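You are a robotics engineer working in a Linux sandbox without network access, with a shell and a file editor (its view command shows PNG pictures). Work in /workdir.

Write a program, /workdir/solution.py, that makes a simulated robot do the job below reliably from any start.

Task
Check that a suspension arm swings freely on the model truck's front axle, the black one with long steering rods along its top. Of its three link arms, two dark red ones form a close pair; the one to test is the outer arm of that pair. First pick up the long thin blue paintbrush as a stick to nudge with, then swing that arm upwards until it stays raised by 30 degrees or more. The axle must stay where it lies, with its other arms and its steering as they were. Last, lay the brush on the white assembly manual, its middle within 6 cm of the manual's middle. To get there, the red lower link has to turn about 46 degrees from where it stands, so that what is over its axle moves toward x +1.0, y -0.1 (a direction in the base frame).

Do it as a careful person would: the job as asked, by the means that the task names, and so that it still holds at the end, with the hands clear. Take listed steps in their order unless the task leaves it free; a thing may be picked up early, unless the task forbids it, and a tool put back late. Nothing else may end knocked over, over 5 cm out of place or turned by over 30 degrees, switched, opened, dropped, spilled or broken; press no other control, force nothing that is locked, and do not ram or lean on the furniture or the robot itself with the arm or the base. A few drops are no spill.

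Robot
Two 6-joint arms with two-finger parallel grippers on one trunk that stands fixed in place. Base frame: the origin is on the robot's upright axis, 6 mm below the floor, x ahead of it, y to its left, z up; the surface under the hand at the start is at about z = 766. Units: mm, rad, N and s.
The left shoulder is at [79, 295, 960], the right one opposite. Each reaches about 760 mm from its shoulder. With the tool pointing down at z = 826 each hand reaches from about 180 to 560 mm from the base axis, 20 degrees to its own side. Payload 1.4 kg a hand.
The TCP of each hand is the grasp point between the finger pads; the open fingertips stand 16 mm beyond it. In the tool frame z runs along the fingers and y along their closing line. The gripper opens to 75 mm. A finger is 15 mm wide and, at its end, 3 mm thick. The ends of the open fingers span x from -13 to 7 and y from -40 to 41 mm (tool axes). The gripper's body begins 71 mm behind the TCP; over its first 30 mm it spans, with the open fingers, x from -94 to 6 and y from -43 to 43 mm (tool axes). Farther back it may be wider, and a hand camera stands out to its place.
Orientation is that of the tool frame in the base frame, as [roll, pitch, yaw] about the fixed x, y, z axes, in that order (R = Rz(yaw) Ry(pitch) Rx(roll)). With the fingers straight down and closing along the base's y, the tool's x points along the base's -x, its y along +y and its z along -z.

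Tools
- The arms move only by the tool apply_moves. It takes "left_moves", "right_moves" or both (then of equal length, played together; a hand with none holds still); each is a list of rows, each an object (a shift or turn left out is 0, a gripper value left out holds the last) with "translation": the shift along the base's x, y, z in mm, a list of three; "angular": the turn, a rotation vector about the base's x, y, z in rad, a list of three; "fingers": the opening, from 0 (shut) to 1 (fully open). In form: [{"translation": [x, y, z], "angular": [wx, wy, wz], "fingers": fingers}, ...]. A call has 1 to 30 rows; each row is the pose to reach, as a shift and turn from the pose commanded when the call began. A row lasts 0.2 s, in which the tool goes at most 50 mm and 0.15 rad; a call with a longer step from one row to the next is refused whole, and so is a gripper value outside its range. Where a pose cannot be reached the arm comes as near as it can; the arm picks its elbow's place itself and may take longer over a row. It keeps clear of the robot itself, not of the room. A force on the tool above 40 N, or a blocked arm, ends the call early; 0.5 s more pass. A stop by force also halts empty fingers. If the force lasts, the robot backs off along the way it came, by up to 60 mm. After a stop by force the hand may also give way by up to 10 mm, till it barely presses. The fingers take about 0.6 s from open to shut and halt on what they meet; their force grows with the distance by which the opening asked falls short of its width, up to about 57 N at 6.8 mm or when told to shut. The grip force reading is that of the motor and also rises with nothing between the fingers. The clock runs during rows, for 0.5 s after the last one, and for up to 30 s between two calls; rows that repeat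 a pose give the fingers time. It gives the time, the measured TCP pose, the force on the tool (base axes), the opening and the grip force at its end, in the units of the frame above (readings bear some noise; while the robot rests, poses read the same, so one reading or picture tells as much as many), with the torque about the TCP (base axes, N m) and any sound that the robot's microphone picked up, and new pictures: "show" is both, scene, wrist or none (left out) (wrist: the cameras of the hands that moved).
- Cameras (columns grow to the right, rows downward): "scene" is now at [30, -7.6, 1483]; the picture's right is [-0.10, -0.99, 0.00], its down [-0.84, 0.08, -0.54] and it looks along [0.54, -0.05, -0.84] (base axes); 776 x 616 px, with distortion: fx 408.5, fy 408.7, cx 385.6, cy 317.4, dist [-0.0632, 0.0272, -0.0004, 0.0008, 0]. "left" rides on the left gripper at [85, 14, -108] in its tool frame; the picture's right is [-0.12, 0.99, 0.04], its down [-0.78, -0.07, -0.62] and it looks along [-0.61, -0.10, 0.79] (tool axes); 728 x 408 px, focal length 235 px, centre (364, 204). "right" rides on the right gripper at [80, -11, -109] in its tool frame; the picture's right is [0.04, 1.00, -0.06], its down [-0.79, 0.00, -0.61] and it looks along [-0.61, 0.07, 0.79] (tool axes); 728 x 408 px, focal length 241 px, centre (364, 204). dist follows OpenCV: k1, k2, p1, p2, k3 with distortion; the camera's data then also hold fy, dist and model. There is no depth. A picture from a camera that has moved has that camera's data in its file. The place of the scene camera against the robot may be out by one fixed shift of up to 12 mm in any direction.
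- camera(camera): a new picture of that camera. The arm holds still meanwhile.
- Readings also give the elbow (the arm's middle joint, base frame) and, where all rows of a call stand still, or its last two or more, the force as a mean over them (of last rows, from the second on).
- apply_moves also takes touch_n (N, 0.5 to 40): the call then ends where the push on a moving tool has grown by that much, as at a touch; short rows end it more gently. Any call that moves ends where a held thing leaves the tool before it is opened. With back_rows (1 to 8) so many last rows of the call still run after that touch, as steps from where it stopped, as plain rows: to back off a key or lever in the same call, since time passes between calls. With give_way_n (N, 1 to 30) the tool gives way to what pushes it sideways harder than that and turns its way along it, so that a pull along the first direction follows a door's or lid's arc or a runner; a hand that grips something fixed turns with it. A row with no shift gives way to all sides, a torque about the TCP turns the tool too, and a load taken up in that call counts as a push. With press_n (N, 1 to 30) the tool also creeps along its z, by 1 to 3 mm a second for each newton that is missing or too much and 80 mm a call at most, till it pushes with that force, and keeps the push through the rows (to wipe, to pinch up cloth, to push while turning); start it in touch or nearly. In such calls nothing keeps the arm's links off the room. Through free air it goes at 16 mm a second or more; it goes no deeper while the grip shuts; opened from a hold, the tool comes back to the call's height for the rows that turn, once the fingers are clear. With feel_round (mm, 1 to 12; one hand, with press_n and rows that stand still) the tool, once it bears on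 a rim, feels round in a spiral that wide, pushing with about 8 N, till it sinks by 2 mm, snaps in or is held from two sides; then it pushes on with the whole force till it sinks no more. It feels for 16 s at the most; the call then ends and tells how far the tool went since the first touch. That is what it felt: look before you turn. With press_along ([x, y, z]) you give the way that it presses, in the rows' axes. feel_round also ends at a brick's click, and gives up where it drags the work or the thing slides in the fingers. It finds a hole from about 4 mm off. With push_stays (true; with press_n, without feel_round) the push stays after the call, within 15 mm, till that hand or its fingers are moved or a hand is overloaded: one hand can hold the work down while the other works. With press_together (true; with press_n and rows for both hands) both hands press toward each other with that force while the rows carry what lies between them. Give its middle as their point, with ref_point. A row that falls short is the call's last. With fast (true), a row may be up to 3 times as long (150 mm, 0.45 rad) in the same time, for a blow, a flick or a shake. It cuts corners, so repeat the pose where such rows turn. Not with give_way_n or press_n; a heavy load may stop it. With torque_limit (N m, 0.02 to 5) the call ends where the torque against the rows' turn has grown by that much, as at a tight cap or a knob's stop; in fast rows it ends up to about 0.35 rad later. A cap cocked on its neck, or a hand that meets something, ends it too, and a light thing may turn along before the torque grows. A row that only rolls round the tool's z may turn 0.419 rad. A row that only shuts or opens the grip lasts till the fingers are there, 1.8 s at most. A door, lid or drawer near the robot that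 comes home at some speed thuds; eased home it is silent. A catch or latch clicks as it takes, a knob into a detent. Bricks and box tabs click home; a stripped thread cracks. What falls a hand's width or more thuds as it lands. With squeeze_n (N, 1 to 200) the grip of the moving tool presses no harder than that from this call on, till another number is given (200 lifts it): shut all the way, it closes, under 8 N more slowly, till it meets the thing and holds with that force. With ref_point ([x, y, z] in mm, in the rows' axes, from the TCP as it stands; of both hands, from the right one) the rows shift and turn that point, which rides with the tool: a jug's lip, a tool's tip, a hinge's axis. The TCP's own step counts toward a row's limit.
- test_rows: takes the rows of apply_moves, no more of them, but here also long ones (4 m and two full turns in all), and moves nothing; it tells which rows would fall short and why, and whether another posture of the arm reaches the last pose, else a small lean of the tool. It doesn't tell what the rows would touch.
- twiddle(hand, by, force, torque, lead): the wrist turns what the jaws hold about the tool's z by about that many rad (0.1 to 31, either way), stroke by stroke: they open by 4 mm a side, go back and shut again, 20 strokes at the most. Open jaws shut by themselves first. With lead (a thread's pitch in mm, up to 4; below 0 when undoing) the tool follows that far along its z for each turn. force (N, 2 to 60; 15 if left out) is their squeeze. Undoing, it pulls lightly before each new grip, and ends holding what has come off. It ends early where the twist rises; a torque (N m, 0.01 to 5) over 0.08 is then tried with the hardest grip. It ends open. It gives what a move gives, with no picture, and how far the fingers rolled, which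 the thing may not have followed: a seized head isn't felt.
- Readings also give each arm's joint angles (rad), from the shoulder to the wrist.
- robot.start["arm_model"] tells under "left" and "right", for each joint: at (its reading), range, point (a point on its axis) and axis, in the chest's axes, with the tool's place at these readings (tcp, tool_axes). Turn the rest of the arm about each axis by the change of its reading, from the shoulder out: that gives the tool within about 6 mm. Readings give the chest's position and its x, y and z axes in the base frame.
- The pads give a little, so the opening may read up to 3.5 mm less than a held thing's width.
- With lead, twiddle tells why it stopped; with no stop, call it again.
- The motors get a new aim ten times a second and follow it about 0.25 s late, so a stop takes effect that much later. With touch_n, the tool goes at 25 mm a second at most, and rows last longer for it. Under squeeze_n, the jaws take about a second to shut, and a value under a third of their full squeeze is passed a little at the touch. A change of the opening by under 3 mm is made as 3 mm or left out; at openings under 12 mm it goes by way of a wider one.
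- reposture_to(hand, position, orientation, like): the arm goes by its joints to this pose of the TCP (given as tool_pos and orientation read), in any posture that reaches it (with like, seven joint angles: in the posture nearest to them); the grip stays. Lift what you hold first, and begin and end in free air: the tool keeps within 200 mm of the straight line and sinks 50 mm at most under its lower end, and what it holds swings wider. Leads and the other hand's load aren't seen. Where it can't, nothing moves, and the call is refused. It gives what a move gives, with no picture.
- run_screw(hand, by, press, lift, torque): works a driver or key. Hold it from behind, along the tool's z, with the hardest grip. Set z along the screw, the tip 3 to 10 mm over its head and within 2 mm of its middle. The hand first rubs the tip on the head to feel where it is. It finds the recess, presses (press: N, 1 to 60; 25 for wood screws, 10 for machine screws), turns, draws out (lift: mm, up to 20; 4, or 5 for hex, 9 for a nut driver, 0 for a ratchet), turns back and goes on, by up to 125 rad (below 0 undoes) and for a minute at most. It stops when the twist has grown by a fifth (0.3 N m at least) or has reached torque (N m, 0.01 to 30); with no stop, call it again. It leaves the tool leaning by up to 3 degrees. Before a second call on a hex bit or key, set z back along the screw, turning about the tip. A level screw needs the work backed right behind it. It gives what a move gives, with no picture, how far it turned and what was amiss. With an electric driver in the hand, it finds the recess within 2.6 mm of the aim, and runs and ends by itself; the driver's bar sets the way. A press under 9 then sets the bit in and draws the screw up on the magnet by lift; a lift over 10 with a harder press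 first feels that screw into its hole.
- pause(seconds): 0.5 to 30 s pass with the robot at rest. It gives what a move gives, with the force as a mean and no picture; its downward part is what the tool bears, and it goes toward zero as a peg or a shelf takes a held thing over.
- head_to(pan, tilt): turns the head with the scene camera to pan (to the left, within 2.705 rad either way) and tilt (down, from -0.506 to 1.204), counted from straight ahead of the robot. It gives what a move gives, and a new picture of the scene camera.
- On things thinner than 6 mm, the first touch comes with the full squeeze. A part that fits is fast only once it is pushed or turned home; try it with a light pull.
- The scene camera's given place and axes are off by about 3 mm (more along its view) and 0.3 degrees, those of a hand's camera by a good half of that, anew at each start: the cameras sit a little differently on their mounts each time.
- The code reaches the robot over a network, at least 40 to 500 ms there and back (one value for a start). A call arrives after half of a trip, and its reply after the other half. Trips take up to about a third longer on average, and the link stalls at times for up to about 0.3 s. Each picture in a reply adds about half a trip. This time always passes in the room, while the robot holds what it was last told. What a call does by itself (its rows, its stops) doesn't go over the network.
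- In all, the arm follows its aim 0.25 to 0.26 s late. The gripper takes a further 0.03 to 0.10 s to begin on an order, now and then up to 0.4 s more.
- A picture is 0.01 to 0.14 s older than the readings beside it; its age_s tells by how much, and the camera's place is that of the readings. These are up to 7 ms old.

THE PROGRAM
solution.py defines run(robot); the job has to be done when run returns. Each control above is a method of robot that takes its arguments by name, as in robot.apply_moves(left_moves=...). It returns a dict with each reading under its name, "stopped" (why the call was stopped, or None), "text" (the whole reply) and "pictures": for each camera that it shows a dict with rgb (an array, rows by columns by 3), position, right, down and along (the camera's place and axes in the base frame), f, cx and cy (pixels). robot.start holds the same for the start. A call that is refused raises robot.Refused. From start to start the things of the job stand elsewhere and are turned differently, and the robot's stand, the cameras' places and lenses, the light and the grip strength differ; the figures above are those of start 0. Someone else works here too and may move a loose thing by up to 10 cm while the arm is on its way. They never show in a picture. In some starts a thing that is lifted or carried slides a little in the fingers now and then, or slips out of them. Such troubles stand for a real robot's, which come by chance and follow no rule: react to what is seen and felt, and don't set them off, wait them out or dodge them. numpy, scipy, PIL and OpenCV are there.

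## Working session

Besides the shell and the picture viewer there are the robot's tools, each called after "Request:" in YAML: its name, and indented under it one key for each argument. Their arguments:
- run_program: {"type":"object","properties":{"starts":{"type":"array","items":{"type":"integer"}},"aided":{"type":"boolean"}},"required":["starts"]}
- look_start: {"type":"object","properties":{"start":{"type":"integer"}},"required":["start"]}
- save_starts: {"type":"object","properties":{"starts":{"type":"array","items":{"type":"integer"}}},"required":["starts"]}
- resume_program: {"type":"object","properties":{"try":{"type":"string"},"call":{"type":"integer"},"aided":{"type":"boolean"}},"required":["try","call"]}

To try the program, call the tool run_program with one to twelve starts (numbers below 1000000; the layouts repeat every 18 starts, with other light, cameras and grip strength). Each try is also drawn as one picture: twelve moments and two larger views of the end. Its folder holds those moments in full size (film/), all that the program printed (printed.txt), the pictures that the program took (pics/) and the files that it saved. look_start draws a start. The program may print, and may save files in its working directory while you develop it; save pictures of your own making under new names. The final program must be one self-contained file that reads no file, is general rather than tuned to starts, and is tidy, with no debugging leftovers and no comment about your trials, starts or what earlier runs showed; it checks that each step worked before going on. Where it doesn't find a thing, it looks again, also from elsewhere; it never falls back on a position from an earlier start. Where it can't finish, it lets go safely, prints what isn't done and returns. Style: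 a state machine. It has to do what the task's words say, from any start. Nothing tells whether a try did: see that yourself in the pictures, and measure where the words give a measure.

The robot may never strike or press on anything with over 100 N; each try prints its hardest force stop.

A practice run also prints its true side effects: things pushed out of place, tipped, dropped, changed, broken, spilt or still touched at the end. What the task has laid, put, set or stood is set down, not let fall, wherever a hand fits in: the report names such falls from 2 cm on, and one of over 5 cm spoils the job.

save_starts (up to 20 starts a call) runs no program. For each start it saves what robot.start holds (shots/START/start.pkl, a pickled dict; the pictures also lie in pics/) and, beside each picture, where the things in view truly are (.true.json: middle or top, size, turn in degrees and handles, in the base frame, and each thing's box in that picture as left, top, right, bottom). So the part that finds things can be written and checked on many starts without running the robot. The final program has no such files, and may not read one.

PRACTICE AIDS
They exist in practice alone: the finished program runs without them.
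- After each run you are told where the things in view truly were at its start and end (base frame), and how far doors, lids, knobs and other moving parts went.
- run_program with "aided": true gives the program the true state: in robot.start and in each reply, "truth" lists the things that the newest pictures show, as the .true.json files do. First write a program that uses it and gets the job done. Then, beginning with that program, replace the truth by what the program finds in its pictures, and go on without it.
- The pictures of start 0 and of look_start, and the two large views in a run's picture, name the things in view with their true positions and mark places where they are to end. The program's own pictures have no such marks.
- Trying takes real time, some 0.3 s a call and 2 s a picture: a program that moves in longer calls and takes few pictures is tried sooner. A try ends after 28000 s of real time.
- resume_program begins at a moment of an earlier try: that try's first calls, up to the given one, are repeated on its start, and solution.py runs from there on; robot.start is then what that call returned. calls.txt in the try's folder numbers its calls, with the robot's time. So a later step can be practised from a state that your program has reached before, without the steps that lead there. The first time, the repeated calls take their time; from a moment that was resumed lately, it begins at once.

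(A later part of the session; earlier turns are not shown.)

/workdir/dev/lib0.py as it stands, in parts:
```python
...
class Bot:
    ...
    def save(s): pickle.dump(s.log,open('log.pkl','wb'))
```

```bash
cd /workdir && cat src/g_job.py
```

```text
# --------------------------------------------------------------------------- taking and carrying the brush

LANE_X = 285.0                 # the middle of the bare strip of table between the robot and the mat
LANE_Y = {"left": (20.0, 260.0), "right": (-260.0, -20.0)}
MAT_X = 420.0                  # beyond this, things stand on the table
LOOK_HEIGHT, HOVER_HEIGHT, CARRY_HEIGHT = 70.0, 28.0, 40.0


@dataclass(frozen=True)
class Grasp:
    """How a hand holds the brush: how far from the point, whether the tool's x faces the point, and its tilt."""
    arm: Arm
    distance: float
    faces_point: bool
    lean: float = 0.0
    bank: float = 0.0
    opening: float = PICK_OPENING

    def centred_pose(self, brush, height):
        """The tool's pose over a lying brush, with its lowest fingertip `height` above the table."""
        axes = tool_axes(azimuth(-brush.along if self.faces_point else brush.along), self.lean, self.bank)
        z = self.arm.table_z + height - (FINGERTIP @ axes[2]).min()
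        return at_height(brush.at(self.distance) - axes @ GRIP_POINT, z), axes

    def stand_gap(self, brush, height=-12.0):
        return self.arm.stand_gap(*self.centred_pose(brush, height), self.opening)

    def pose(self, brush, height):
        """The centred pose, or one a little beside it where the stand is in the way."""
        position, axes = self.centred_pose(brush, height)
        return position + np.clip(1 - self.stand_gap(brush), 0, 23) * heading(0), axes

    def likeness(self, other):
        """How much two grasps have in common, from 0 to 1."""
        if (self.arm, self.faces_point) != (other.arm, other.faces_point):
            return 0.0
        return np.mean([True, self.distance == other.distance, self.lean == other.lean, self.bank == other.bank])

    @property
    def middle(self):
        """The brush's middle in the tool frame."""
        return GRIP_POINT + slanting(self.lean) * (self.distance - BRUSH_LENGTH / 2) * (1 if self.faces_point else -1)

    def in_lane(self, position, axes):
        """This pose, shifted so that the brush is over the bare strip, where it can be turned freely."""
        x, y, _ = position + axes @ self.middle
        return position + [LANE_X - x, np.clip(y, *LANE_Y[self.arm.name]) - y, 0.0], axes

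    def reaches(self, brush, room=0.08, gap=6.0):
        """Whether the hand gets to the brush and from there to the bare strip, with so much to spare."""
        lane = self.in_lane(*self.pose(brush, CARRY_HEIGHT))
        if self.stand_gap(brush) < gap or self.arm.stand_gap(*lane, self.opening) < 6:
            return False
        return all(self.arm.room(*pose) > room for pose in (self.pose(brush, -12), self.pose(brush, LOOK_HEIGHT), lane))

    def hangs_over_things(self, brush):
        x, _, z = self.arm.corners(*self.pose(brush, 0), self.opening)[4:].T
        return np.any((x > MAT_X) & (z < self.arm.table_z + 72))

    def carry(self, pose):
        """Carry the brush low over the table to a pose."""
        ends = self.in_lane(*self.arm.pose), self.in_lane(*pose)
        way = [axes for _, axes in self.arm.joint_way(*ends)]
        middles = np.linspace(*[position + axes @ self.middle for position, axes in ends], len(way))
        self.arm.move(*[(middle - axes @ self.middle, axes) for middle, axes in zip(middles, way)], pose, speed=140)

    def first_place(self, places):
        """The first of these places where the brush can be laid, and the grasp rolled about the brush for it."""
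        options = itertools.product(range(len(places)), (0, 12, -12, 22, -22, 32, -32))
        for rank, bank in sorted(options, key=lambda option: option[0] + 3 * abs(option[1])):
            grasp = replace(self, bank=bank)
            if grasp.reaches(places[rank]):
                return grasp, places[rank]
        return None


def stick_grasp(arm, brush, **spare):
    """The grasp that leaves as much of the point sticking out as the hand's camera sees, or None."""
    for lean in (20, 14):
        distance = max([52] + [d for d in range(52, 84)
                               if arm.mount.sees(GRIP_POINT + slanting(lean - PRESS_ANGLE) * (d + 14), 4)])
        grasp = Grasp(arm, distance, True, lean)
        if grasp.reaches(brush, **spare) and not grasp.hangs_over_things(brush):
            return grasp
    return None


def carrying_grasps(arms):
    """All grasps for carrying, each with how awkward it is."""
    tilts = itertools.product((0, 15, -15, 30, -30), (0, 10, -10, 18, -18, 26, -26))
    for (rank, arm), distance, faces_point, (lean, bank) in itertools.product(
            enumerate(arms), (118, 100, 140, 80, 160, 62, 182, 45, 200, 32, 20), (True, False), tilts):
        awkward = 0.3 * rank + abs(distance - 118) / 40 + abs(lean) / 20 + (bank / 12) ** 2
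        yield Grasp(arm, distance, faces_point, lean, bank), awkward
        yield Grasp(arm, distance, faces_point, lean, bank, NARROW_OPENING), awkward + 2


def places_for_stick(arm):
    """Places from which this hand can take the brush as a stick."""
    places = [Brush.centred((LANE_X, y), pointing) for y in (140, 70)
              for pointing in sorted(range(40, 260, 10), key=lambda pointing: abs(pointing - 110))]
    return [place for place in places if stick_grasp(arm, place, room=0.2, gap=20)]


def places_between_hands():
    return [Brush.centred((LANE_X, 10), pointing) for pointing in (100, 260, 280, 80, 130, 230, 310, 50, 180, 0)]


def places_on_manual(arm, manual):
    """Places on the manual, from its very middle and along its length to a little nearer to the arm."""
    nearer = unit(at_height(arm.base - manual.middle, 0))
    options = sorted(itertools.product((0, 15, 30), range(-90, 90, 15)), key=lambda o: o[0] + abs(o[1]) / 4)
    return [Brush.centred(manual.middle + nearer * shift, manual.direction + skew + flip)
            for shift, skew in options for flip in (0, 180)]


# --------------------------------------------------------------------------- the job

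BRUSH_ZONE = (120, 720), (-520, 620)
AXLE_ZONE = (200, 1000), (-400, 700)
MANUAL_ZONE = (330, 680), (-400, 0)
PARKED = {"left": (np.array([270.0, 470.0, 980.0]), tool_axes(205)),
          "right": (np.array([270.0, -470.0, 980.0]), tool_axes(155))}
HEAD_POSES = (0.0, 1.0), (0.3, 0.9), (-0.3, 0.9), (0.0, 0.7)
SEARCH_POSES = (("left", (290, 120, 910), 80), ("right", (290, -120, 910), 280),
                ("left", (380, 330, 930), 180), ("right", (380, -250, 930), 180))
LAID_WELL = 42.0                               # mm; the job allows 60
MOST_FAILURES, MOST_PICKS = 14, 20


class Job:
    """The state machine. Each state is a method that returns the next one, or raises StepFailed."""

    def __init__(self, robot):
        self.rig = Rig(robot)
        self.left, self.right = self.rig.left, self.rig.right
        self.scene = self.axle = self.manual = self.brush = None
        self.raised = 0.0          # the link's angle as last measured
        self.grasp = None          # the grasp in use
        self.tried = []            # the grasps tried since the brush was last lifted
        self.places = None         # where the brush is to be laid; None while it serves as a stick
        self.laid = False
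        self.failures = self.picks = 0

    def run(self):
        state = self.look_round
        while state is not None:
            try:
                state = state()
            except (StepFailed, ValueError) as failure:        # ValueError: a fit to a picture has broken down
                print(f"{state.__name__}: {failure}")
                self.failures += 1
                state = self.recover if self.failures < MOST_FAILURES else self.give_up

    # ---- looking

    def park(self, but=None):
        for arm in (self.left, self.right):
            if arm is not but and np.linalg.norm(arm.position - PARKED[arm.name][0]) > 25:
                arm.travel(PARKED[arm.name])

    def views(self):
        """The latest picture of the scene, then others from elsewhere."""
        yield self.scene
        for head in HEAD_POSES[1:]:
            yield self.rig.look(*head)
        for name, position, direction in SEARCH_POSES:
            arm = getattr(self, name)
            arm.grip(NARROW_OPENING)
            arm.travel((np.array(position, float), tool_axes(direction)))
            camera = arm.look()
            self.park()
            yield camera

    def search(self, what, find, height, zone):
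        for camera in self.views():
            found = find(camera, (self.left.table_z + self.right.table_z) / 2 + height, *zone)
            if found is not None:
                return found
        raise StepFailed(f"the {what} is nowhere to be seen")

    def crowding(self, distance):
        """How much of the fingers' room beside the brush, so far from its point, other things take up."""
        beside = np.r_[-30:-10:3, 12:31:3]
        points = grid(self.brush.at(distance), self.brush.along, np.arange(-18, 19, 3),
                      np.cross(UP, self.brush.along), beside)
        return float(cluttered(self.scene, self.axle, points).mean())

    # ---- states

    def look_round(self):
        self.park()
        self.scene = self.rig.look(*HEAD_POSES[0])
        self.brush = self.search("brush", find_brush, BRUSH_RADIUS, BRUSH_ZONE)
        self.laid = False
        if self.raised < RAISED_ENOUGH:
            self.axle = self.search("axle", functools.partial(find_axle, raised=self.raised), 0.0, AXLE_ZONE)
            return self.choose_grasp
        self.manual = self.search("manual", find_manual, BRUSH_RADIUS, MANUAL_ZONE)
        self.laid = flat_distance(self.brush.middle, self.manual.middle) < LAID_WELL
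        return self.check_link if self.laid else self.choose_grasp

    def choose_grasp(self):
        """Take the brush as a stick, or else by the soundest grasp that brings it to where it is needed next."""
        if self.raised < RAISED_ENOUGH:
            self.grasp, self.places = stick_grasp(self.left, self.brush), None
            if self.grasp and self.tried.count(self.grasp) < 2 and self.crowding(self.grasp.distance) < 0.02:
                return self.pick_up
            ready = places_for_stick(self.left)
            places = {self.left: ready, self.right: ready + places_between_hands()}
        else:
            places = {self.right: places_on_manual(self.right, self.manual) + places_between_hands(),
                      self.left: places_between_hands()}
        crowding = functools.cache(self.crowding)

        def cost(option):
            grasp, awkward = option
            cramped = np.clip(14 - grasp.stand_gap(self.brush, -30), 0, 14) / 12 - min(grasp.stand_gap(self.brush), 0)
            return awkward + cramped + 12 * crowding(grasp.distance) + sum(map(grasp.likeness, self.tried))

        for grasp, _ in sorted(carrying_grasps(places), key=cost):
            # A brush close to the stand may lie farther from it than it seems from here.
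            if (grasp.reaches(self.brush, gap=-20.0) and not grasp.hangs_over_things(self.brush)
                    and grasp.first_place(places[grasp.arm])):
                self.grasp, self.places = grasp, places[grasp.arm]
                return self.pick_up
        raise StepFailed("neither hand reaches the brush")

    def pick_up(self):
        self.picks += 1
        if self.picks > MOST_PICKS:
            return self.give_up
        arm = self.grasp.arm
        self.tried.append(self.grasp)
        self.park(but=arm)
        if not self.straddle():
            return self.choose_grasp
        arm.grip(0)
        if arm.holding:
            arm.rise(CARRY_HEIGHT, speed=50, touching=True)
        if not arm.holding:
            arm.grip(NARROW_OPENING)
            raise StepFailed("the fingers have not caught the brush")
        self.tried.clear()
        return self.raise_link if self.places is None else self.put_down

    def straddle(self):
        """Bring the open fingers down on both sides of the brush, looking again at each height.

        False if the brush turns out to lie where this grasp does not reach.
        """
        grasp, arm = self.grasp, self.grasp.arm
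        heights = [LOOK_HEIGHT, HOVER_HEIGHT + (20 if self.crowding(grasp.distance) > 0.1 else 0), 0.0]
        level, ground = 0, arm.table_z
        arm.grip(grasp.opening)
        arm.travel(grasp.pose(self.brush, LOOK_HEIGHT))
        for _ in range(12):
            seen = find_brush(arm.look(), ground + BRUSH_RADIUS, *BRUSH_ZONE, self.brush)
            if seen is None:
                raise StepFailed("the hand's camera does not find the brush")
            same_way_round, self.brush = seen.along @ self.brush.along > 0, seen
            if not (same_way_round and grasp.reaches(seen, room=0.0, gap=-3.0)):
                return False
            position, axes = grasp.pose(seen, heights[level])
            miss = np.abs(np.array([seen.along, np.cross(UP, seen.along)]) @ (position - arm.position))
            skew = np.degrees(np.linalg.norm(turn_vector(axes @ arm.axes.T)))
            near = miss[0] < (6 if self.places is None else 12) and miss[1] < grasp.opening / 5 and skew < 8
            if level == 2 and near:
                arm.table_z = ground
                arm.rise(-8, touching=True)
                return True
            if level == 1 and near:
                level, ground = 2, arm.touch_down(*grasp.pose(seen, 0))
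            else:
                if level == 2:
                    arm.rise(heights[1], speed=80, touching=True)
                level = 0 if miss.max() > 30 else 1
                arm.move(grasp.pose(seen, heights[level]), speed=100)
        raise StepFailed("the fingers do not come to stand beside the brush")

    def raise_link(self):
        nudge = Nudge(self.left, replace(self.axle, raised=self.raised), self.grasp.lean)
        if not any(nudge.face(*way) for way in ways_in(self.scene, self.axle, nudge.stick_out)):
            raise StepFailed("the left hand does not reach the link")
        self.grasp.carry(nudge.lookout())
        self.raised = nudge.survey()
        if self.raised < RAISED_ENOUGH:
            try:
                nudge.attempt()
            except StepFailed as failure:
                print(f"raise_link: {failure}")
            self.grasp, self.raised = replace(self.grasp, distance=nudge.stick_out, lean=nudge.slant), nudge.raised
            self.raised = nudge.survey()
        if self.raised < RAISED_ENOUGH:
            raise StepFailed("the link is not raised enough")
        self.places = places_between_hands()
        return self.put_down

    def put_down(self):
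        found = self.grasp.first_place(self.places)
        if found is None:
            raise StepFailed("there is no place within reach to lay the brush")
        grasp, place = found
        grasp.carry(grasp.pose(place, CARRY_HEIGHT))
        if not grasp.arm.holding:
            raise StepFailed("the brush has slipped out of the fingers")
        grasp.arm.touch_down(*grasp.pose(place, 4))
        self.let_go(grasp.arm)
        return self.look_round

    @staticmethod
    def let_go(arm):
        """Ease off the table, open the fingers and rise."""
        arm.rise(1.0, touching=True)
        arm.grip(24)
        arm.rise(60, speed=80)

    def check_link(self):
        view = AxleView(self.left, replace(self.axle, raised=self.raised))
        self.left.grip(FULL_OPENING)
        self.left.travel(view.lookout())
        self.raised = view.survey()
        self.park()
        if self.raised < RAISED_ENOUGH - 2:
            return self.look_round
        print(f"Done: the arm stays raised by {self.raised:.0f} degrees, and the brush lies "
              f"{flat_distance(self.brush.middle, self.manual.middle):.0f} mm from the manual's middle.")
        return None

    def recover(self):
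        """Lay down what is held, bring the hands up, and start afresh from what is seen."""
        for arm in (self.left, self.right):
            if arm.position[2] < arm.table_z + 50:
                arm.rise(arm.table_z + 55 - arm.position[2], speed=60, touching=True)
        if self.grasp is not None and self.grasp.arm.holding:
            self.places = places_between_hands()
            return self.put_down
        return self.look_round

    def give_up(self):
        """Set down what is held on the bare strip and bring the hands clear, even if a move is stopped."""
        steps = [self.park]
        if self.grasp is not None and self.grasp.arm.holding:
            arm = self.grasp.arm
            position, axes = self.grasp.in_lane(arm.position, tool_axes(azimuth(arm.axes[:, 0]), self.grasp.lean))
            steps = [lambda: arm.move((position, axes), speed=80),
                     lambda: arm.touch_down(at_height(position, arm.table_z + 25), axes),
                     lambda: self.let_go(arm), self.park]
        for step in steps:
            try:
                step()
            except StepFailed as failure:
                print(f"give_up: {failure}")
        if self.raised < RAISED_ENOUGH:
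            print("Not done: the outer red arm is not raised by 30 degrees.")
        if not self.laid:
            print("Not done: the brush does not lie on the manual.")
        return None


def run(robot):
    Job(robot).run()
```

```bash
cd /workdir && cat src/e_arm.py
```

```text
# --------------------------------------------------------------------------- the arms

FULL_OPENING, PICK_OPENING, NARROW_OPENING = 75.0, 36.0, 18.0
FINGERTIP = np.array([[7.0, 0.0, 16.0], [-13.0, 0.0, 16.0]])       # its corners in the tool frame
TABLE_GUESS = 764.0                                                # until the hand has touched the table
FRICTION_LAG = np.array([0.004, 0.013, 0.0, 0.010, 0.005, 0.004, 0.006])   # rad that a joint trails its aim


def in_steps(poses, length, angle):
    """The way from the first pose through the others, in steps of at most this length and angle."""
    result = []
    for (position, axes), (goal, goal_axes) in zip(poses, poses[1:]):
        shift, spin = np.asarray(goal, float) - position, turn_vector(goal_axes @ axes.T)
        count = int(np.ceil(max(np.linalg.norm(shift) / length, np.linalg.norm(spin) / angle, 1.0)))
        result += [(position + shift * part, turn(spin * part) @ axes) for part in np.arange(1, count + 1) / count]
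    return result


class Arm:
    """One arm. It aims each joint ahead by the lag that friction causes, and learns that lag as it moves."""

    def __init__(self, rig, name):
        self.rig, self.name = rig, name
        start = rig.reading
        model = start["arm_model"][name]
        chest = np.array(start["chest position"], float)
        self.home = np.array(model["at"], float)
        self.limits = np.array(model["range"], float)
        self.points = np.array(model["point"], float) + chest
        self.hinges = np.array(model["axis"], float)
        self.home_pose = np.array(model["tcp"], float) + chest, np.array(model["tool_axes"], float).T
        self.base = self.points[0]
        self.mount = Camera(start["pictures"][name]).in_frame(*self.pose)
        self.table_z = TABLE_GUESS
        self.forget_aim()

    def forget_aim(self):
        self.aim = self.pose
        self.lead = np.zeros(7)
        self.lag_up, self.lag_down = FRICTION_LAG.copy(), -FRICTION_LAG

    def read(self, what):
        return self.rig.reading[f"{self.name}_{what}"]

    @property
    def position(self):
        return np.array(self.read("tool_pos"), float)

    @property
    def axes(self):
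        return Rotation.from_euler("xyz", self.read("orientation")).as_matrix()

    @property
    def pose(self):
        return self.position, self.axes

    @property
    def holding(self):
        """Whether the fingers stand as far apart as the brush is thick."""
        return 1.2 < self.read("grip_width") < 13

    def forward(self, joints):
        """The tool's position and axes at these joint angles, and their Jacobian."""
        rotation, shift, hinges, points = np.eye(3), np.zeros(3), [], []
        steps = turn(self.hinges * (joints - self.home)[:, None])
        for hinge, point, step in zip(self.hinges, self.points, steps):
            hinges.append(rotation @ hinge)
            points.append(rotation @ point + shift)
            shift = shift + rotation @ (point - step @ point)
            rotation = rotation @ step
        position = rotation @ self.home_pose[0] + shift
        jacobian = np.hstack([np.cross(hinges, position - points), 200 * np.array(hinges)]).T
        return position, rotation @ self.home_pose[1], jacobian

    def inverse(self, position, axes, joints=None):
        """The joint angles that come nearest to a pose, and by how much they miss it."""
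        if joints is None:
            bearing = np.radians(azimuth(position - self.base)) * np.sign(self.hinges[0, 2])
            joints = np.r_[bearing, self.home[1:6], 0.0]
        for _ in range(40):
            at, at_axes, jacobian = self.forward(joints)
            error = np.r_[position - at, 200 * turn_vector(axes @ at_axes.T)]
            if np.linalg.norm(error) < 0.03:
                break
            step = np.linalg.solve(jacobian.T @ jacobian + 50 * np.eye(7), jacobian.T @ error)
            joints = np.clip(joints + step * min(1.0, 0.5 / np.abs(step).max()), *self.limits.T)
        return joints, float(np.linalg.norm(error))

    def room(self, position, axes):
        """The least room (rad) that a joint has at a pose; below 0 out of reach."""
        joints, miss = self.inverse(position, axes)
        free = np.minimum(joints - self.limits[:, 0], self.limits[:, 1] - joints)
        free[3] = min(free[3], (joints[3] - 0.45) / 2)         # the elbow is not to straighten
        return -1.0 if miss > 1.0 else np.delete(free, 2).min()

    def corners(self, position, axes, opening):
        """The corners of the fingers (four), of the gripper's body (two) and of the camera at a pose."""
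        outline = (0, opening / 2, 2), (0, opening / 2 + 20, -54), (-90, 38, -62)
        local = [(x, side * y, z) for x, y, z in outline for side in (1, -1)] + [self.mount.position + (15, 0, -15)]
        return position + np.array(local) @ axes.T

    def stand_gap(self, position, axes, opening):
        """How much nearer to the stand the hand may come than it is at a pose."""
        x, _, z = self.corners(position, axes, opening).T
        return x[z < STAND_TOP + STAND_MARGIN].min(initial=np.inf) - STAND_FRONT - STAND_MARGIN

    def off_stand(self, position, axes, gap=0.0, most=15.0):
        """The pose, moved out a little if it leaves less than this gap to the stand."""
        lack = gap - self.stand_gap(position, axes, self.read("grip_width"))
        return position + np.clip(lack, 0, most) * heading(0), axes

    def plan(self, waypoints, speed):
        """The joints' aims that lead through the waypoints, and which way each joint turns last."""
        joints, _ = self.inverse(*self.pose, np.array(self.read("joint angles"), float))
        resting, lead, way, aims = joints, self.lead, np.zeros(7), []
        for pose in in_steps([self.pose, *waypoints], 0.2 * speed, 0.115):
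            joints, miss = self.inverse(*pose, joints)
            if miss > 25:
                raise StepFailed(f"the way leads out of the {self.name} arm's reach")
            moving = np.abs(joints - resting) > 0.0015
            way = np.where(moving, np.sign(joints - resting), way)
            resting = np.where(moving, joints, resting)
            lead = np.where(way > 0, self.lag_up, np.where(way < 0, self.lag_down, lead))
            aims.append(np.clip(resting + lead, *self.limits.T))
        return aims, way

    def rows(self, poses):
        """The poses as steps from the present aim."""
        return [{"translation": (position - self.aim[0]).tolist(),
                 "angular": turn_vector(axes @ self.aim[1].T).tolist()} for position, axes in poses]

    def send(self, rows, **options):
        reply = self.rig.call("apply_moves", **{f"{self.name}_moves": rows}, **options)
        if reply["stopped"] or "out of reach" in reply["text"]:
            self.forget_aim()
            raise StepFailed(f"the {self.name} arm was stopped: {reply['stopped'] or 'out of reach'}")

    def move(self, *waypoints, speed=180.0, touching=False):
        """Go through the waypoints (position, axes). `touching` says that something may hold the tool back."""
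        aims, way = self.plan(waypoints, speed)
        poses = [self.off_stand(*self.forward(joints)[:2]) for joints in aims + aims[-1:]]
        poses = in_steps([self.aim, *poses], 48.0, 0.145)
        for first in range(0, len(poses), 30):
            part = poses[first:first + 30]
            self.send(self.rows(part))
            self.aim = part[-1]
        self.lead = np.clip(self.inverse(*self.aim, aims[-1])[0] - self.inverse(*self.pose, aims[-1])[0], -0.03, 0.03)
        if touching:
            self.lead = np.clip(self.lead, self.lag_down, self.lag_up)
        elif np.linalg.norm(self.position - waypoints[-1][0]) > 25:
            raise StepFailed(f"the {self.name} arm does not get where it should")
        else:
            self.lag_up = np.where(way > 0, 0.3 * self.lag_up + 0.7 * self.lead, self.lag_up)
            self.lag_down = np.where(way < 0, 0.3 * self.lag_down + 0.7 * self.lead, self.lag_down)

    def rise(self, by, **options):
        """Move up, and a little away from the stand where the hand is close to it."""
        self.move(self.off_stand(self.position + by * UP, self.axes, 8.0, max(by, 0) / 3), **options)

    def grip(self, opening, squeeze=200.0):
        """Move only the fingers, and wait for them."""
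        self.send([{"fingers": opening / FULL_OPENING}] * 4, squeeze_n=squeeze)

    def joint_way(self, start, goal):
        """Poses from one pose to another as the joints turn evenly, so that none runs into its limit."""
        first, last = self.inverse(*start)[0], self.inverse(*goal)[0]
        count = int(np.abs(last - first).max() / 0.33) + 2
        return [self.forward(joints)[:2] for joints in np.linspace(first, last, count)]

    def travel(self, pose):
        """Go to a pose at a height that clears the stand and the things on the table."""
        clear = max(self.table_z + 130, STAND_TOP + 40)
        high = [(at_height(at, max(at[2], clear)), axes) for at, axes in (self.pose, pose)]
        self.move(*self.joint_way(*high), pose)

    def touch_down(self, position, axes):
        """Lower the hand past a pose till the fingertips bear on what is below, and tell its height."""
        for depth in range(12, 67, 6):
            self.move((position - depth * UP, axes), speed=40, touching=True)
            held_back = self.position[2] - (position[2] - depth)
            if held_back > (3 if self.read("contact_force")[2] > 10 else 7):
                return self.position[2] + (FINGERTIP @ self.axes[2]).min()
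        raise StepFailed("the fingers do not meet the table")

    def look(self):
        return Camera(self.rig.call("camera", camera=self.name)["pictures"][self.name])


class Rig:
    """The robot with its latest readings."""

    def __init__(self, robot):
        self.robot = robot
        self.reading = robot.start
        self.left, self.right = Arm(self, "left"), Arm(self, "right")

    def call(self, control, **arguments):
        try:
            reply = getattr(self.robot, control)(**arguments)
        except self.robot.Refused as refusal:
            raise StepFailed(f"{control} was refused: {refusal}") from refusal
        if "left_tool_pos" in reply:
            self.reading = reply
        return reply

    def look(self, pan=0.0, tilt=1.0):
        return Camera(self.call("head_to", pan=pan, tilt=tilt)["pictures"]["scene"])
```

```bash
cd /workdir && cat src/a_base.py src/b_brush.py src/z_debug.py; cat dev/mk.sh dev/final.sh; ls dev
```

```text
"""Raise the outer red link of the front axle with the paintbrush, then lay the brush on the manual.

The left hand takes the brush near its point, slides the point under the link and lifts it, guided by the
hand's camera. It lays the brush down between the arms, and the right hand takes it on to the manual.
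A brush that lies badly for the hand that needs it is first laid down better. `Job` is the state machine.
Lengths are in mm.
"""

import copy
import functools
import itertools
from dataclasses import dataclass, replace

import cv2
import numpy as np
from scipy import ndimage
from scipy.optimize import least_squares
from scipy.spatial.transform import Rotation

UP = np.array([0.0, 0.0, 1.0])
STAND_FRONT, STAND_TOP = 150.0, 860.0          # the box that the robot's arms stand on
STAND_MARGIN = 21.0                            # the robot keeps its hands this far from it


class StepFailed(Exception):
    """A step did not do what it should have."""


# --------------------------------------------------------------------------- geometry

def turn(vector):
    return Rotation.from_rotvec(vector).as_matrix()


def turn_vector(matrix):
    return Rotation.from_matrix(matrix).as_rotvec()


def unit(vector):
    return np.asarray(vector, float) / np.linalg.norm(vector)


def heading(degrees):
    return np.array([np.cos(np.radians(degrees)), np.sin(np.radians(degrees)), 0.0])


def slanting(degrees):
    """The tool's x, turned toward its z."""
    return heading(degrees)[[0, 2, 1]]


def azimuth(vector):
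    return float(np.degrees(np.arctan2(vector[1], vector[0])))


def at_height(point, z):
    return np.array([point[0], point[1], z], float)


def flat_distance(a, b):
    return float(np.hypot(a[0] - b[0], a[1] - b[1]))


def tool_axes(direction, lean=0.0, bank=0.0):
    """Fingers down and the tool's x toward `direction`; they lean toward x and bank toward y (degrees)."""
    x = heading(direction)
    y = np.cross(-UP, x)
    return turn(-x * np.radians(bank)) @ turn(y * np.radians(lean)) @ np.column_stack([x, y, -UP])


class Camera:
    """A picture with the place and the lens of the camera that took it."""

    def __init__(self, picture):
        self.rgb = np.asarray(picture["rgb"], np.float32)
        self.position = np.array(picture["position"], float)
        self.axes = np.column_stack([picture["right"], picture["down"], picture["along"]]).astype(float)
        self.focal = np.array([picture["f"], picture.get("fy", picture["f"])], float)
        self.centre = np.array([picture["cx"], picture["cy"]], float) - 0.5
        self.dist = np.array(picture.get("dist", np.zeros(5)), float)

    def in_frame(self, origin, axes):
        """The same picture, with the camera's place told in another frame."""
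        other = copy.copy(self)
        other.position = axes.T @ (self.position - origin)
        other.axes = axes.T @ self.axes
        return other

    def project(self, points):
        local = (np.asarray(points, float) - self.position) @ self.axes
        depth = np.maximum(local[..., 2], 1e-3)
        x, y = np.clip(local[..., 0] / depth, -9, 9), np.clip(local[..., 1] / depth, -9, 9)
        k1, k2, p1, p2, k3 = self.dist
        r2 = np.minimum(x * x + y * y, 3.0)
        radial = 1 + r2 * (k1 + r2 * (k2 + r2 * k3))
        bent = np.stack([x * radial + 2 * p1 * x * y + p2 * (r2 + 2 * x * x),
                         y * radial + 2 * p2 * x * y + p1 * (r2 + 2 * y * y)], axis=-1)
        return bent * self.focal + self.centre

    def ray(self, pixel):
        bent = (np.asarray(pixel, float) - self.centre) / self.focal
        x, y = cv2.undistortPoints(bent.reshape(1, 1, 2), np.eye(3), self.dist).ravel()
        return self.axes @ unit([x, y, 1.0])

    def sees(self, points, margin=0.0):
        pixels = self.project(points)
        size = np.array(self.rgb.shape[1::-1]) - 1
        return np.all((pixels >= margin) & (pixels <= size - margin), axis=-1)

    def sample(self, points, image=None):
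        """The picture's values at a two-dimensional grid of points in space."""
        pixels = self.project(points).astype(np.float32)
        return cv2.remap(self.rgb if image is None else image, pixels[..., 0], pixels[..., 1],
                         cv2.INTER_LINEAR, borderMode=cv2.BORDER_REPLICATE)


def grid(origin, first, first_steps, second, second_steps):
    """Points of a plane: rows run along `first`, columns along `second`."""
    return (np.asarray(origin, float) + np.multiply.outer(first_steps, first)[:, None]
            + np.multiply.outer(second_steps, second)[None])


def level_grid(x_range, y_range, z, step):
    return grid((0, 0, z), heading(0), np.arange(*x_range, step), heading(90), np.arange(*y_range, step))


def ridges(image, rows, columns):
    """What stands out above its surroundings and is too narrow to hold a patch of this size."""
    return cv2.morphologyEx(image, cv2.MORPH_TOPHAT, np.ones((rows, columns), np.uint8))


def blobs(mask, least):
    """The rows and columns of each connected patch of at least `least` pixels."""
    count, labels, stats, _ = cv2.connectedComponentsWithStats(mask.astype(np.uint8))
    for label in range(1, count):
        left, top, width, height, area = stats[label]
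        if area >= least:
            rows, columns = np.nonzero(labels[top:top + height, left:left + width] == label)
            yield rows + top, columns + left


def main_axis(points, weights=None):
    """The middle, the direction, the length and the breadth of a cloud of points."""
    middle = np.average(points, axis=0, weights=weights)
    spread, axes = np.linalg.eigh(np.cov(points.T, aweights=weights))
    along = (points - middle) @ axes[:, -1]
    middle = middle + axes[:, -1] * (along.max() + along.min()) / 2
    return middle, axes[:, -1], float(np.ptp(along)), float(np.sqrt(12 * max(spread[-2], 0.0)))


def longest_run(flags, gap):
    """First and last index of the longest stretch of true flags, bridging `gap` false ones."""
    index = np.flatnonzero(flags)
    if not len(index):
        return None
    run = max(np.split(index, np.flatnonzero(np.diff(index) > gap + 1) + 1), key=len)
    return run[0], run[-1]


# --------------------------------------------------------------------------- seeing the brush

BRUSH_LENGTH = 225.0
HANDLE_LENGTH = 162.0          # the blue part, from its point to the ferrule
BRUSH_RADIUS = 4.7


@dataclass
class Brush:
    """A lying brush: the point of its handle and the way from there to the bristles."""
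    point: np.ndarray
    along: np.ndarray

    @classmethod
    def centred(cls, middle, pointing):
        """The brush with its middle at a place and its point toward a direction (degrees)."""
        return cls(at_height(middle, 0) + heading(pointing) * BRUSH_LENGTH / 2, -heading(pointing))

    def at(self, distance):
        return self.point + self.along * distance

    @property
    def middle(self):
        return self.at(BRUSH_LENGTH / 2)


def blueness(rgb):
    return np.maximum(rgb[..., 2] - 0.8 * rgb[..., 0] - 0.4 * rgb[..., 1], 0.0)


def brownness(rgb):
    return rgb[..., 0] - 1.05 * rgb[..., 2]


def trace_brush(camera, middle, along, expected):
    """Follow a blue streak to its ends. Gives the brush and a score, or None if the streak is no brush."""
    steps, across = np.arange(-230.0, 230.0), np.arange(-14.0, 14.1, 0.5)
    core = np.abs(across) < 7
    for _ in range(2):
        side = np.cross(UP, along)
        points = grid(middle, along, steps, side, across)
        rgb = camera.sample(points)
        in_view = camera.sees(points[:, len(across) // 2])
        blue, brown = [(np.maximum(v - np.percentile(v, 30, axis=1, keepdims=True), 0) * in_view[:, None])[:, core]
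                       for v in (blueness(rgb), brownness(rgb))]
        peak = blue.max(axis=1)
        level = np.sort(peak)[-30]
        run = longest_run(peak > max(0.3 * level, 5.0), gap=12)
        if run is None or not 45 < run[1] - run[0] < 1.3 * HANDLE_LENGTH:
            return None
        body = slice(run[0], run[1] + 1)
        weight = np.maximum(blue[body] - 0.15 * level, 0) + 1e-6
        mass = weight.sum(axis=1)
        slope, offset = np.polyfit(steps[body], weight @ across[core] / mass, 1, w=np.sqrt(mass))
        middle, along = middle + side * offset, unit(along + side * slope)

    tuft = ndimage.uniform_filter1d(brown.max(axis=1), 15)
    before = tuft[(steps < steps[run[0]] - 30) & (steps > steps[run[0]] - 75)].max(initial=0)
    after = tuft[(steps > steps[run[1]] + 30) & (steps < steps[run[1]] + 75)].max(initial=0)
    first, second = [half.mean() for half in np.array_split(mass, 2)]
    vote = (min(after, level) - min(before, level)) / level + 2 * (second - first) / (second + first)
    ends = middle + np.outer(steps[list(run)], along)
    tufted = max(before, after) > 0.4 * level
    if expected is not None:
        if flat_distance(ends.mean(axis=0), expected.middle) > 170 or abs(along @ expected.along) < 0.6:
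            return None
        vote += 1.1 * np.sign(along @ expected.along)
    elif not tufted:
        if ends[:, 0].min() > STAND_FRONT + 100:
            return None
        vote -= 0.25 * np.sign(along[0])       # the stand may hide the bristles
    sign = 1 if vote > 0 else -1

    # The robot's own parts hide things from the picture's lower edge up, so the upper end is the one to trust.
    point, ferrule = run[::sign]
    starts = {point: steps[point], ferrule: steps[ferrule] - sign * HANDLE_LENGTH}
    upper, lower = np.array(run)[np.argsort(camera.project(ends)[:, 1])]
    if tufted and expected is None:
        start = starts[ferrule]
    elif in_view[max(upper - 3, 0):upper + 4].all():
        start = starts[upper]
    elif expected is not None:
        start = np.clip((expected.point - middle) @ along, *sorted(starts.values()))
    else:
        start = starts[lower]
    colour = level + max(before, after)
    if colour < 18:
        return None
    return Brush(middle + along * start, along * sign), colour * min(run[1] - run[0], HANDLE_LENGTH)


def find_brush(camera, z, x_range, y_range, expected=None):
    """The brush as it lies with its axis at height z inside the given ranges, or None."""
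    points = level_grid(x_range, y_range, z, 1.5)
    blue = ridges(cv2.GaussianBlur(blueness(camera.sample(points)), (0, 0), 0.8), 13, 13) * camera.sees(points)
    best, best_score = None, 0.0
    for threshold in (9, 20):
        for blob in blobs(blue > threshold, 50):
            middle, along, length, breadth = main_axis(points[blob], blue[blob])
            if 45 < length < 1.3 * HANDLE_LENGTH and breadth < 14:
                traced = trace_brush(camera, middle, along, expected)
                if traced and traced[1] > best_score:
                    best, best_score = traced
    return best


GRIP_POINT = np.array([-9.0, 0.0, 10.5])       # where the pads hold a brush taken off the table (tool frame)


def held_point(camera, slant):
    """The pixel of the handle's point, which should leave the fingers toward x, slanting toward z.

    The camera is told in the tool frame. None if no thin blue end sticks out there.
    """
    along = slanting(slant)
    steps, across = np.arange(22.0, 125.0, 0.25), np.arange(-14.0, 14.1, 0.25)
    points = grid(GRIP_POINT, along, steps, np.array([0.0, 1.0, 0.0]), across)
    rgb = cv2.GaussianBlur(camera.sample(points), (0, 0), 2.0)
    blue = np.log((rgb[..., 2] + 25) / (rgb[..., 0] + 25))
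    blue = (blue - np.maximum(np.median(blue, axis=1, keepdims=True), np.median(blue))) * camera.sees(points)
    level = np.median(blue[:100].max(axis=1))
    shown = blue.max(axis=1) > max(0.25 * level, 0.1)
    run = longest_run(shown, gap=48)
    if level < 0.15 or run is None or steps[run[0]] > 40 or steps[run[1]] < 38:
        return None
    body = slice(run[0], run[1] + 1)
    end = blue[body][shown[body]][-40:]
    if np.median((end > 0.5 * end.max(axis=1, keepdims=True)).sum(axis=1)) * 0.25 > 6.0:
        return None
    weight = np.maximum(blue[body] - 0.2 * level, 0) + 1e-6
    mass = weight.sum(axis=1)
    line = np.polyfit(steps[body], weight @ across / mass, 1, w=np.sqrt(mass))
    return camera.project(GRIP_POINT + along * steps[run[1]] + [0.0, np.polyval(line, steps[run[1]]), 0.0])


# ---- development hooks
import pickle as _pk
np.set_printoptions(precision=1,suppress=True,linewidth=200)
_LOG=[]; TRUTH={}; _OUT=open('out.txt','w')
def print(*a): _OUT.write(' '.join(str(x) for x in a)+'\n'); _OUT.flush()
def _note(control,args,rep):
    _LOG.append((control,args,rep))
    for t in rep.get('truth') or []: TRUTH[t['name']]=t
_call=Rig.call; _init=Rig.__init__; _move=Arm.move
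def _c(s,control,**a):
    r=_call(s,control,**a); _note(control,a,r)
    if r.get('pictures'): print('   #%d pic'%(len(_LOG)-1),*r['pictures'])
    return r
def _i(s,robot): _note('start',{},robot.start); _init(s,robot)
def _tr():
    B=TRUTH.get('grease brush'); L=TRUTH.get('red lower link')
    return '' if not B else 'B %s yaw %s z %s L %s %s %s'%(B['centre'],B['yaw'],B['foot_top_z'],L['now'],L['pivot'],L['axis'][0])
def _m(s,*w,**k):
    try: _move(s,*w,**k)
    finally: print('   #%d'%(len(_LOG)-1),s.name[0],'t',s.rig.reading['t'],'at',s.position,'err',s.position-w[-1][0],np.degrees(turn_vector(s.axes@w[-1][1].T)),'F',s.read('contact_force'),'w',s.read('grip_width'),s.read('grip_force'),_tr())
Rig.call=_c; Rig.__init__=_i; Arm.move=_m
_run=run
def run(robot):
    try: _run(robot)
    finally: _pk.dump(_LOG,open('log.pkl','wb'))
def _truetip():
    B=TRUTH.get('grease brush'); K=TRUTH.get('red lower link')
    if not B: return ''
    true=Axle(np.array(K['pivot'])-HINGE,turn(-UP*np.arcsin(K['axis'][0])))
    sl=np.arcsin((B['foot_top_z'][1]-B['foot_top_z'][0]-3)/225)
    return 'TRUE tip %s slope %.0f raised %.1f'%(true.local(B['centre']-112.5*(heading(B['yaw'])*np.cos(sl)+UP*np.sin(sl))),np.degrees(sl),K['now']+.8)
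def _wrap(name):
    f=getattr(Nudge,name)
    def g(s,*a,**k):
        try: return f(s,*a,**k)
        finally: print(name,'tip',s.point,'slope %.0f raised %.1f out %.1f'%(s.slope,s.raised,s.stick_out),_truetip())
    setattr(Nudge,name,g)
if 'Nudge' in globals(): _wrap('observe'); _wrap('survey')

def _state(name):
    f=getattr(Job,name)
    @functools.wraps(f)
    def g(s,*a,**k):
        G=s.grasp
        print('STATE',name,*([G.arm.name,'d%.0f'%G.distance,G.faces_point,'lean %.0f'%G.lean,G.bank,'op%d'%G.opening,'stick' if s.places is None else '','brush',s.brush.middle,'%.0f'%azimuth(s.brush.along)] if name=='pick_up' else []))
        return f(s,*a,**k)
    setattr(Job,name,g)
for _n in 'look_round pick_up raise_link put_down check_link recover give_up'.split(): _state(_n)
cd /workdir; cat src/a_base.py src/b_brush.py $(ls src/c_*.py src/d_*.py 2>/dev/null) src/e_arm.py "$@" src/z_debug.py > solution.py
cd /workdir; cat src/a_base.py src/b_brush.py src/c_axle.py src/d_manual.py src/e_arm.py src/f_nudge.py src/g_job.py | python -c "
import sys,re
s=sys.stdin.read()
s=re.sub(r'\n+(# -{20,})',r'\n\n\n\1',s)
open('solution.py','w').write(s.rstrip()+'\n')"
python - <<'PY'
import ast,re,collections
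s=open('/workdir/solution.py').read(); t=ast.parse(s)
W=collections.Counter(re.findall(r'[A-Za-z_]\w*',s))
names=set()
for n in ast.walk(t):
    if isinstance(n,(ast.FunctionDef,ast.ClassDef)): names.add(n.name)
    elif isinstance(n,ast.Name) and isinstance(n.ctx,ast.Store): names.add(n.id)
    elif isinstance(n,ast.Attribute) and isinstance(n.ctx,ast.Store): names.add(n.attr)
    elif isinstance(n,ast.alias): names.add(n.asname or n.name)
    elif isinstance(n,ast.arg): names.add(n.arg)
print('used once:',[n for n in names if W[n]<2])
for f in ast.walk(t):
    if isinstance(f,ast.FunctionDef):
        st={n.id for n in ast.walk(f) if isinstance(n,ast.Name) and isinstance(n.ctx,ast.Store)}|{a.arg for a in f.args.args}
        ld={n.id for n in ast.walk(f) if isinstance(n,ast.Name) and isinstance(n.ctx,ast.Load)}
        u=st-ld-{'_','self','cls'}
        if u: print('unused in',f.name,u)
print('lines',s.count('\n'),'long',[i+1 for i,l in enumerate(s.split('\n')) if len(l)>120])
print([l for l in s.split('\n') if re.search(r'truth|open\(|pickle|trial|debug|earlier',l)])
PY
an1.py
c_axle_020.py
cases.py
data.py
drift.py
ed.py
exp1.py
exp2.py
exp3.py
exp4.py
exp5.py
f_nudge_018.py
final.sh
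final_v1.py
kin.py
lib0.py
mk.sh
mont.py
rect.py
replay.py
seg.py
shoves.py
slant.py
sum.py
t_axle.py
t_brush.py
t_brush2.py
t_cases.py
t_fit.py
t_keep.py
t_manual.py
t_meas.py
t_plan.py
t_shove.py
t_vote.py
t_ways.py
y_test.py
```

```bash
cd /workdir && python3 -c "
from PIL import Image
d='runs/024_start1011/pics/'
names=['018_scene','010_right','025_left','040_left']
ims=[Image.open(d+n+'.png').convert('RGB') for n in names]
W=Image.new('RGB',(776+728,408*3))
W.paste(ims[0],(0,0))
for i,im in enumerate(ims[1:]): W.paste(im,(776,408*i))
W.paste(Image.open(d+'004_scene.png').convert('RGB'),(0,616))
W.save('/tmp/v.png')"
```

```text
(no output)
```

View /tmp/v.png

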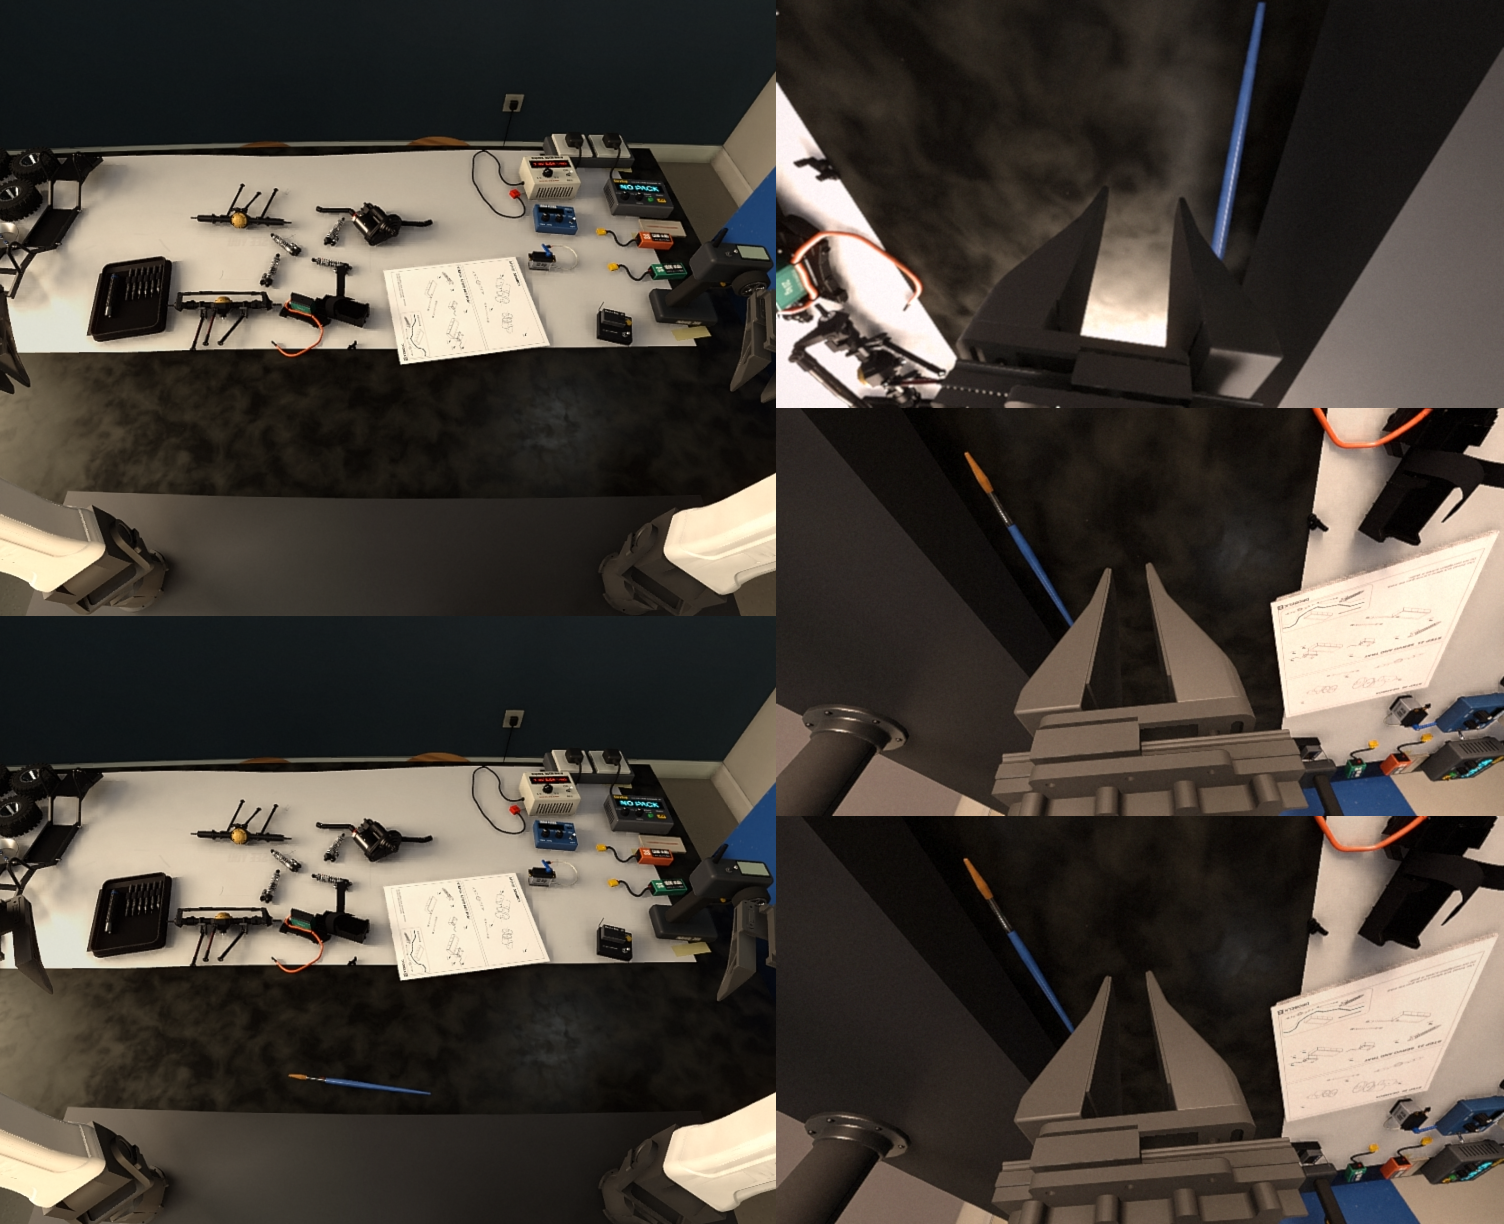

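```bash
cd /workdir && bash dev/mk.sh src/f_nudge.py src/g_job.py && cat dev/t_keep.py dev/shoves.py dev/t_shove.py dev/exp5.py dev/ed.py dev/sum.py| head -220
```

```text
import pickle,re
for f in ('a_base','b_brush'): exec(open(f'src/{f}.py').read())
np.set_printoptions(precision=1,suppress=True,linewidth=160)
out,cam=pickle.load(open('runs/013_start9/keep.pkl','rb')); print(len(out),cam)
from collections import Counter
D=[o for o in out if 'body' in o[-1] or not o[-1]]
POS=np.array([o[7][0] for o in D]); RR=np.array([o[7][1] for o in D]); OP=np.array([o[5] for o in D]); HI=np.array([o[6] for o in D])
def model(p):
    top,fx,fz,fr, gx,gy,gz,gr, ax,ay,az,ar, bx,by,bz,br, cx,cy,cz,cr=p
    n=len(D); S=[]
    for s in (1,-1):
        S+= [(np.c_[np.full(n,fx),s*OP/2,np.full(n,fz)],fr),(np.c_[np.full(n,gx),s*(OP/2+gy),np.full(n,gz)],gr),(np.tile([ax,s*ay,az],(n,1)),ar),(np.tile([bx,s*by,bz],(n,1)),br)]
    S.append((np.tile(cam+[cx,cy,cz],(n,1)),cr))
    G=[]
    for pts,r in S:
        w=POS+np.einsum('nij,nj->ni',RR,pts); dx,dz=w[:,0]-150,w[:,2]-top
        G.append(np.where((dx>0)&(dz>0),np.hypot(dx,dz),np.maximum(dx,dz))-r)
    return np.array(G)
def res(p):
    g=model(p).min(0)-.75
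    return np.where(HI==264,np.maximum(g,0),np.where(HI<170,np.minimum(g,0),g))
if __name__=='__main__':
    from scipy.optimize import differential_evolution
    b=[(835,870),(-10,5),(0,16),(0,25), (-30,10),(0,25),(-70,-10),(5,40), (-30,10),(0,45),(-110,-50),(5,60), (-100,-50),(0,45),(-110,-60),(5,60), (-15,15),(-8,8),(-15,15),(10,50)]
    s=differential_evolution(lambda p:np.minimum(np.abs(res(p)),25).sum(),b,maxiter=1500,popsize=20,seed=1,tol=1e-4,polish=False)
    print(s.x,s.fun/len(D)); r=res(s.x); w=model(s.x).argmin(0)
    print(Counter(w))
    for o,e,k in zip(D,r,w):
        if abs(e)>4: print(np.array(o[:7]),round(e,1),k)
import sys,glob,re,numpy as np
seen=set()
for d in sorted(glob.glob('/workdir/runs/*/out.txt')):
    s=int(d.split('start')[1].split('/')[0]); P=[]
    for l in open(d):
        m=re.search(r"w ([0-9.]+) [0-9.]+ B \[([^]]*)\] yaw ([-0-9.]+)",l)
        if m:
            if float(m[1])<14: break
            P.append((*eval(m[2]),float(m[3])))
    if len(P)<3: continue
    P=np.array(P); D=np.diff(P,axis=0); k=np.hypot(D[:,0],D[:,1]).argmax()
    if s in seen: continue
    seen.add(s); print(s,(D[k],np.hypot(*D[k,:2]).round()) if np.hypot(*D[k,:2])>15 else '-',end='; ')
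import sys,time; sys.path.insert(0,'dev')
from data import *
for f in ('a_base','b_brush','c_axle','d_manual','e_arm','f_nudge','g_job'): exec(open(f'src/{f}.py').read())
rng=np.random.default_rng(0); X=[]
for s in range(18):
    d,T=shot(s); B=T['grease brush']; xs=[]
    for _ in range(2000):
        b=Brush.centred(np.array(B['centre'])+heading(rng.uniform(0,360))*rng.uniform(30,100),B['yaw']+180+rng.uniform(-20,20))
        xs.append(max(b.at(30)[0],b.at(182)[0]))
    X+=xs; print(s,B['centre'],B['yaw'],[round(float(np.mean(np.array(xs)<t)),2) for t in (181,170,160)])
print([np.mean(np.array(X)<t) for t in (190,181,175,170,165,160,150)])
def run(robot):
    import pickle
    J=Job(robot); L=J.left; J.park(L); rng=np.random.default_rng(1); out=[]
    def jroom(p,R):
        q,miss=L.inverse(p,R); free=np.minimum(q-L.limits[:,0],L.limits[:,1]-q)
        return -1 if miss>1 else np.delete(free,2).min()
    def P(x,y,R,h): return at_height(np.array([x,y,0])-R@GRIP_POINT,764+h-(FINGERTIP@R[2]).min()),R
    for y,d0,op in ((0,50,36),(-40,80,36),(20,105,36),(-60,130,36),(40,160,36),(140,200,36),(170,240,36),(0,95,24),(0,150,24)):
        L.grip(op)
        try: L.travel(P(300,y,tool_axes(d0),90))
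        except StepFailed as e: print(e); continue
        n=0
        for _ in range(200):
            d=d0+rng.uniform(-18,18); lean=rng.uniform(-32,35); bank=rng.uniform(-32,32); h=rng.choice([-14,-14,-5,5,30,70])
            if rng.random()<0.6: bank=-abs(bank)*np.sign(np.sin(np.radians(d)))
            R=tool_axes(d,lean,bank)
            if min(jroom(*P(x,y,R,h)) for x in (180,240,320))<0.05: continue
            def ok(x):
                t=robot.test_rows(left_moves=L.rows([P(320,y,R,90),P(320,y,R,h),P(x,y,R,h)]))['text']
                return 'every row is in reach' in t,t
            lo,hi=168,264; last=''
            for _ in range(6):
                m=(lo+hi)/2; g,t=ok(m)
                if g: hi=m
                else: lo=m; last=t
            out.append((y,d,lean,bank,h,op,hi,P(hi,y,R,h),last)); n+=1
            if n>=26: break
    pickle.dump((out,L.mount.position),open('keep.pkl','wb'))
def sub(p,*pairs):
    p='/workdir/src/'+p; s=open(p).read()
    for a,b in pairs:
        assert s.count(a)==1,(p,a,s.count(a)); s=s.replace(a,b)
    open(p,'w').write(s)
def between(p,a,b,new):
    p='/workdir/src/'+p; s=open(p).read(); i=s.index(a); j=s.index(b,i) if b else len(s)
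    open(p,'w').write(s[:i]+new+s[j:])
import sys,glob,re
for d in sorted(glob.glob(f'/workdir/runs/{sys.argv[1]}*'),key=lambda d:int(d.split('start')[1])):
    L=open(d+'/out.txt').read().split('\n'); print('==',d[14:])
    for l in L:
        if l.startswith('STATE pick'): print('  ',l[6:])
        elif l.startswith(('observe','survey')):
            if len(sys.argv)>2: print('     ',re.sub(' +',' ',l))
        elif l and not l.startswith(('   #','STATE')): print('  !',l[:170])
```

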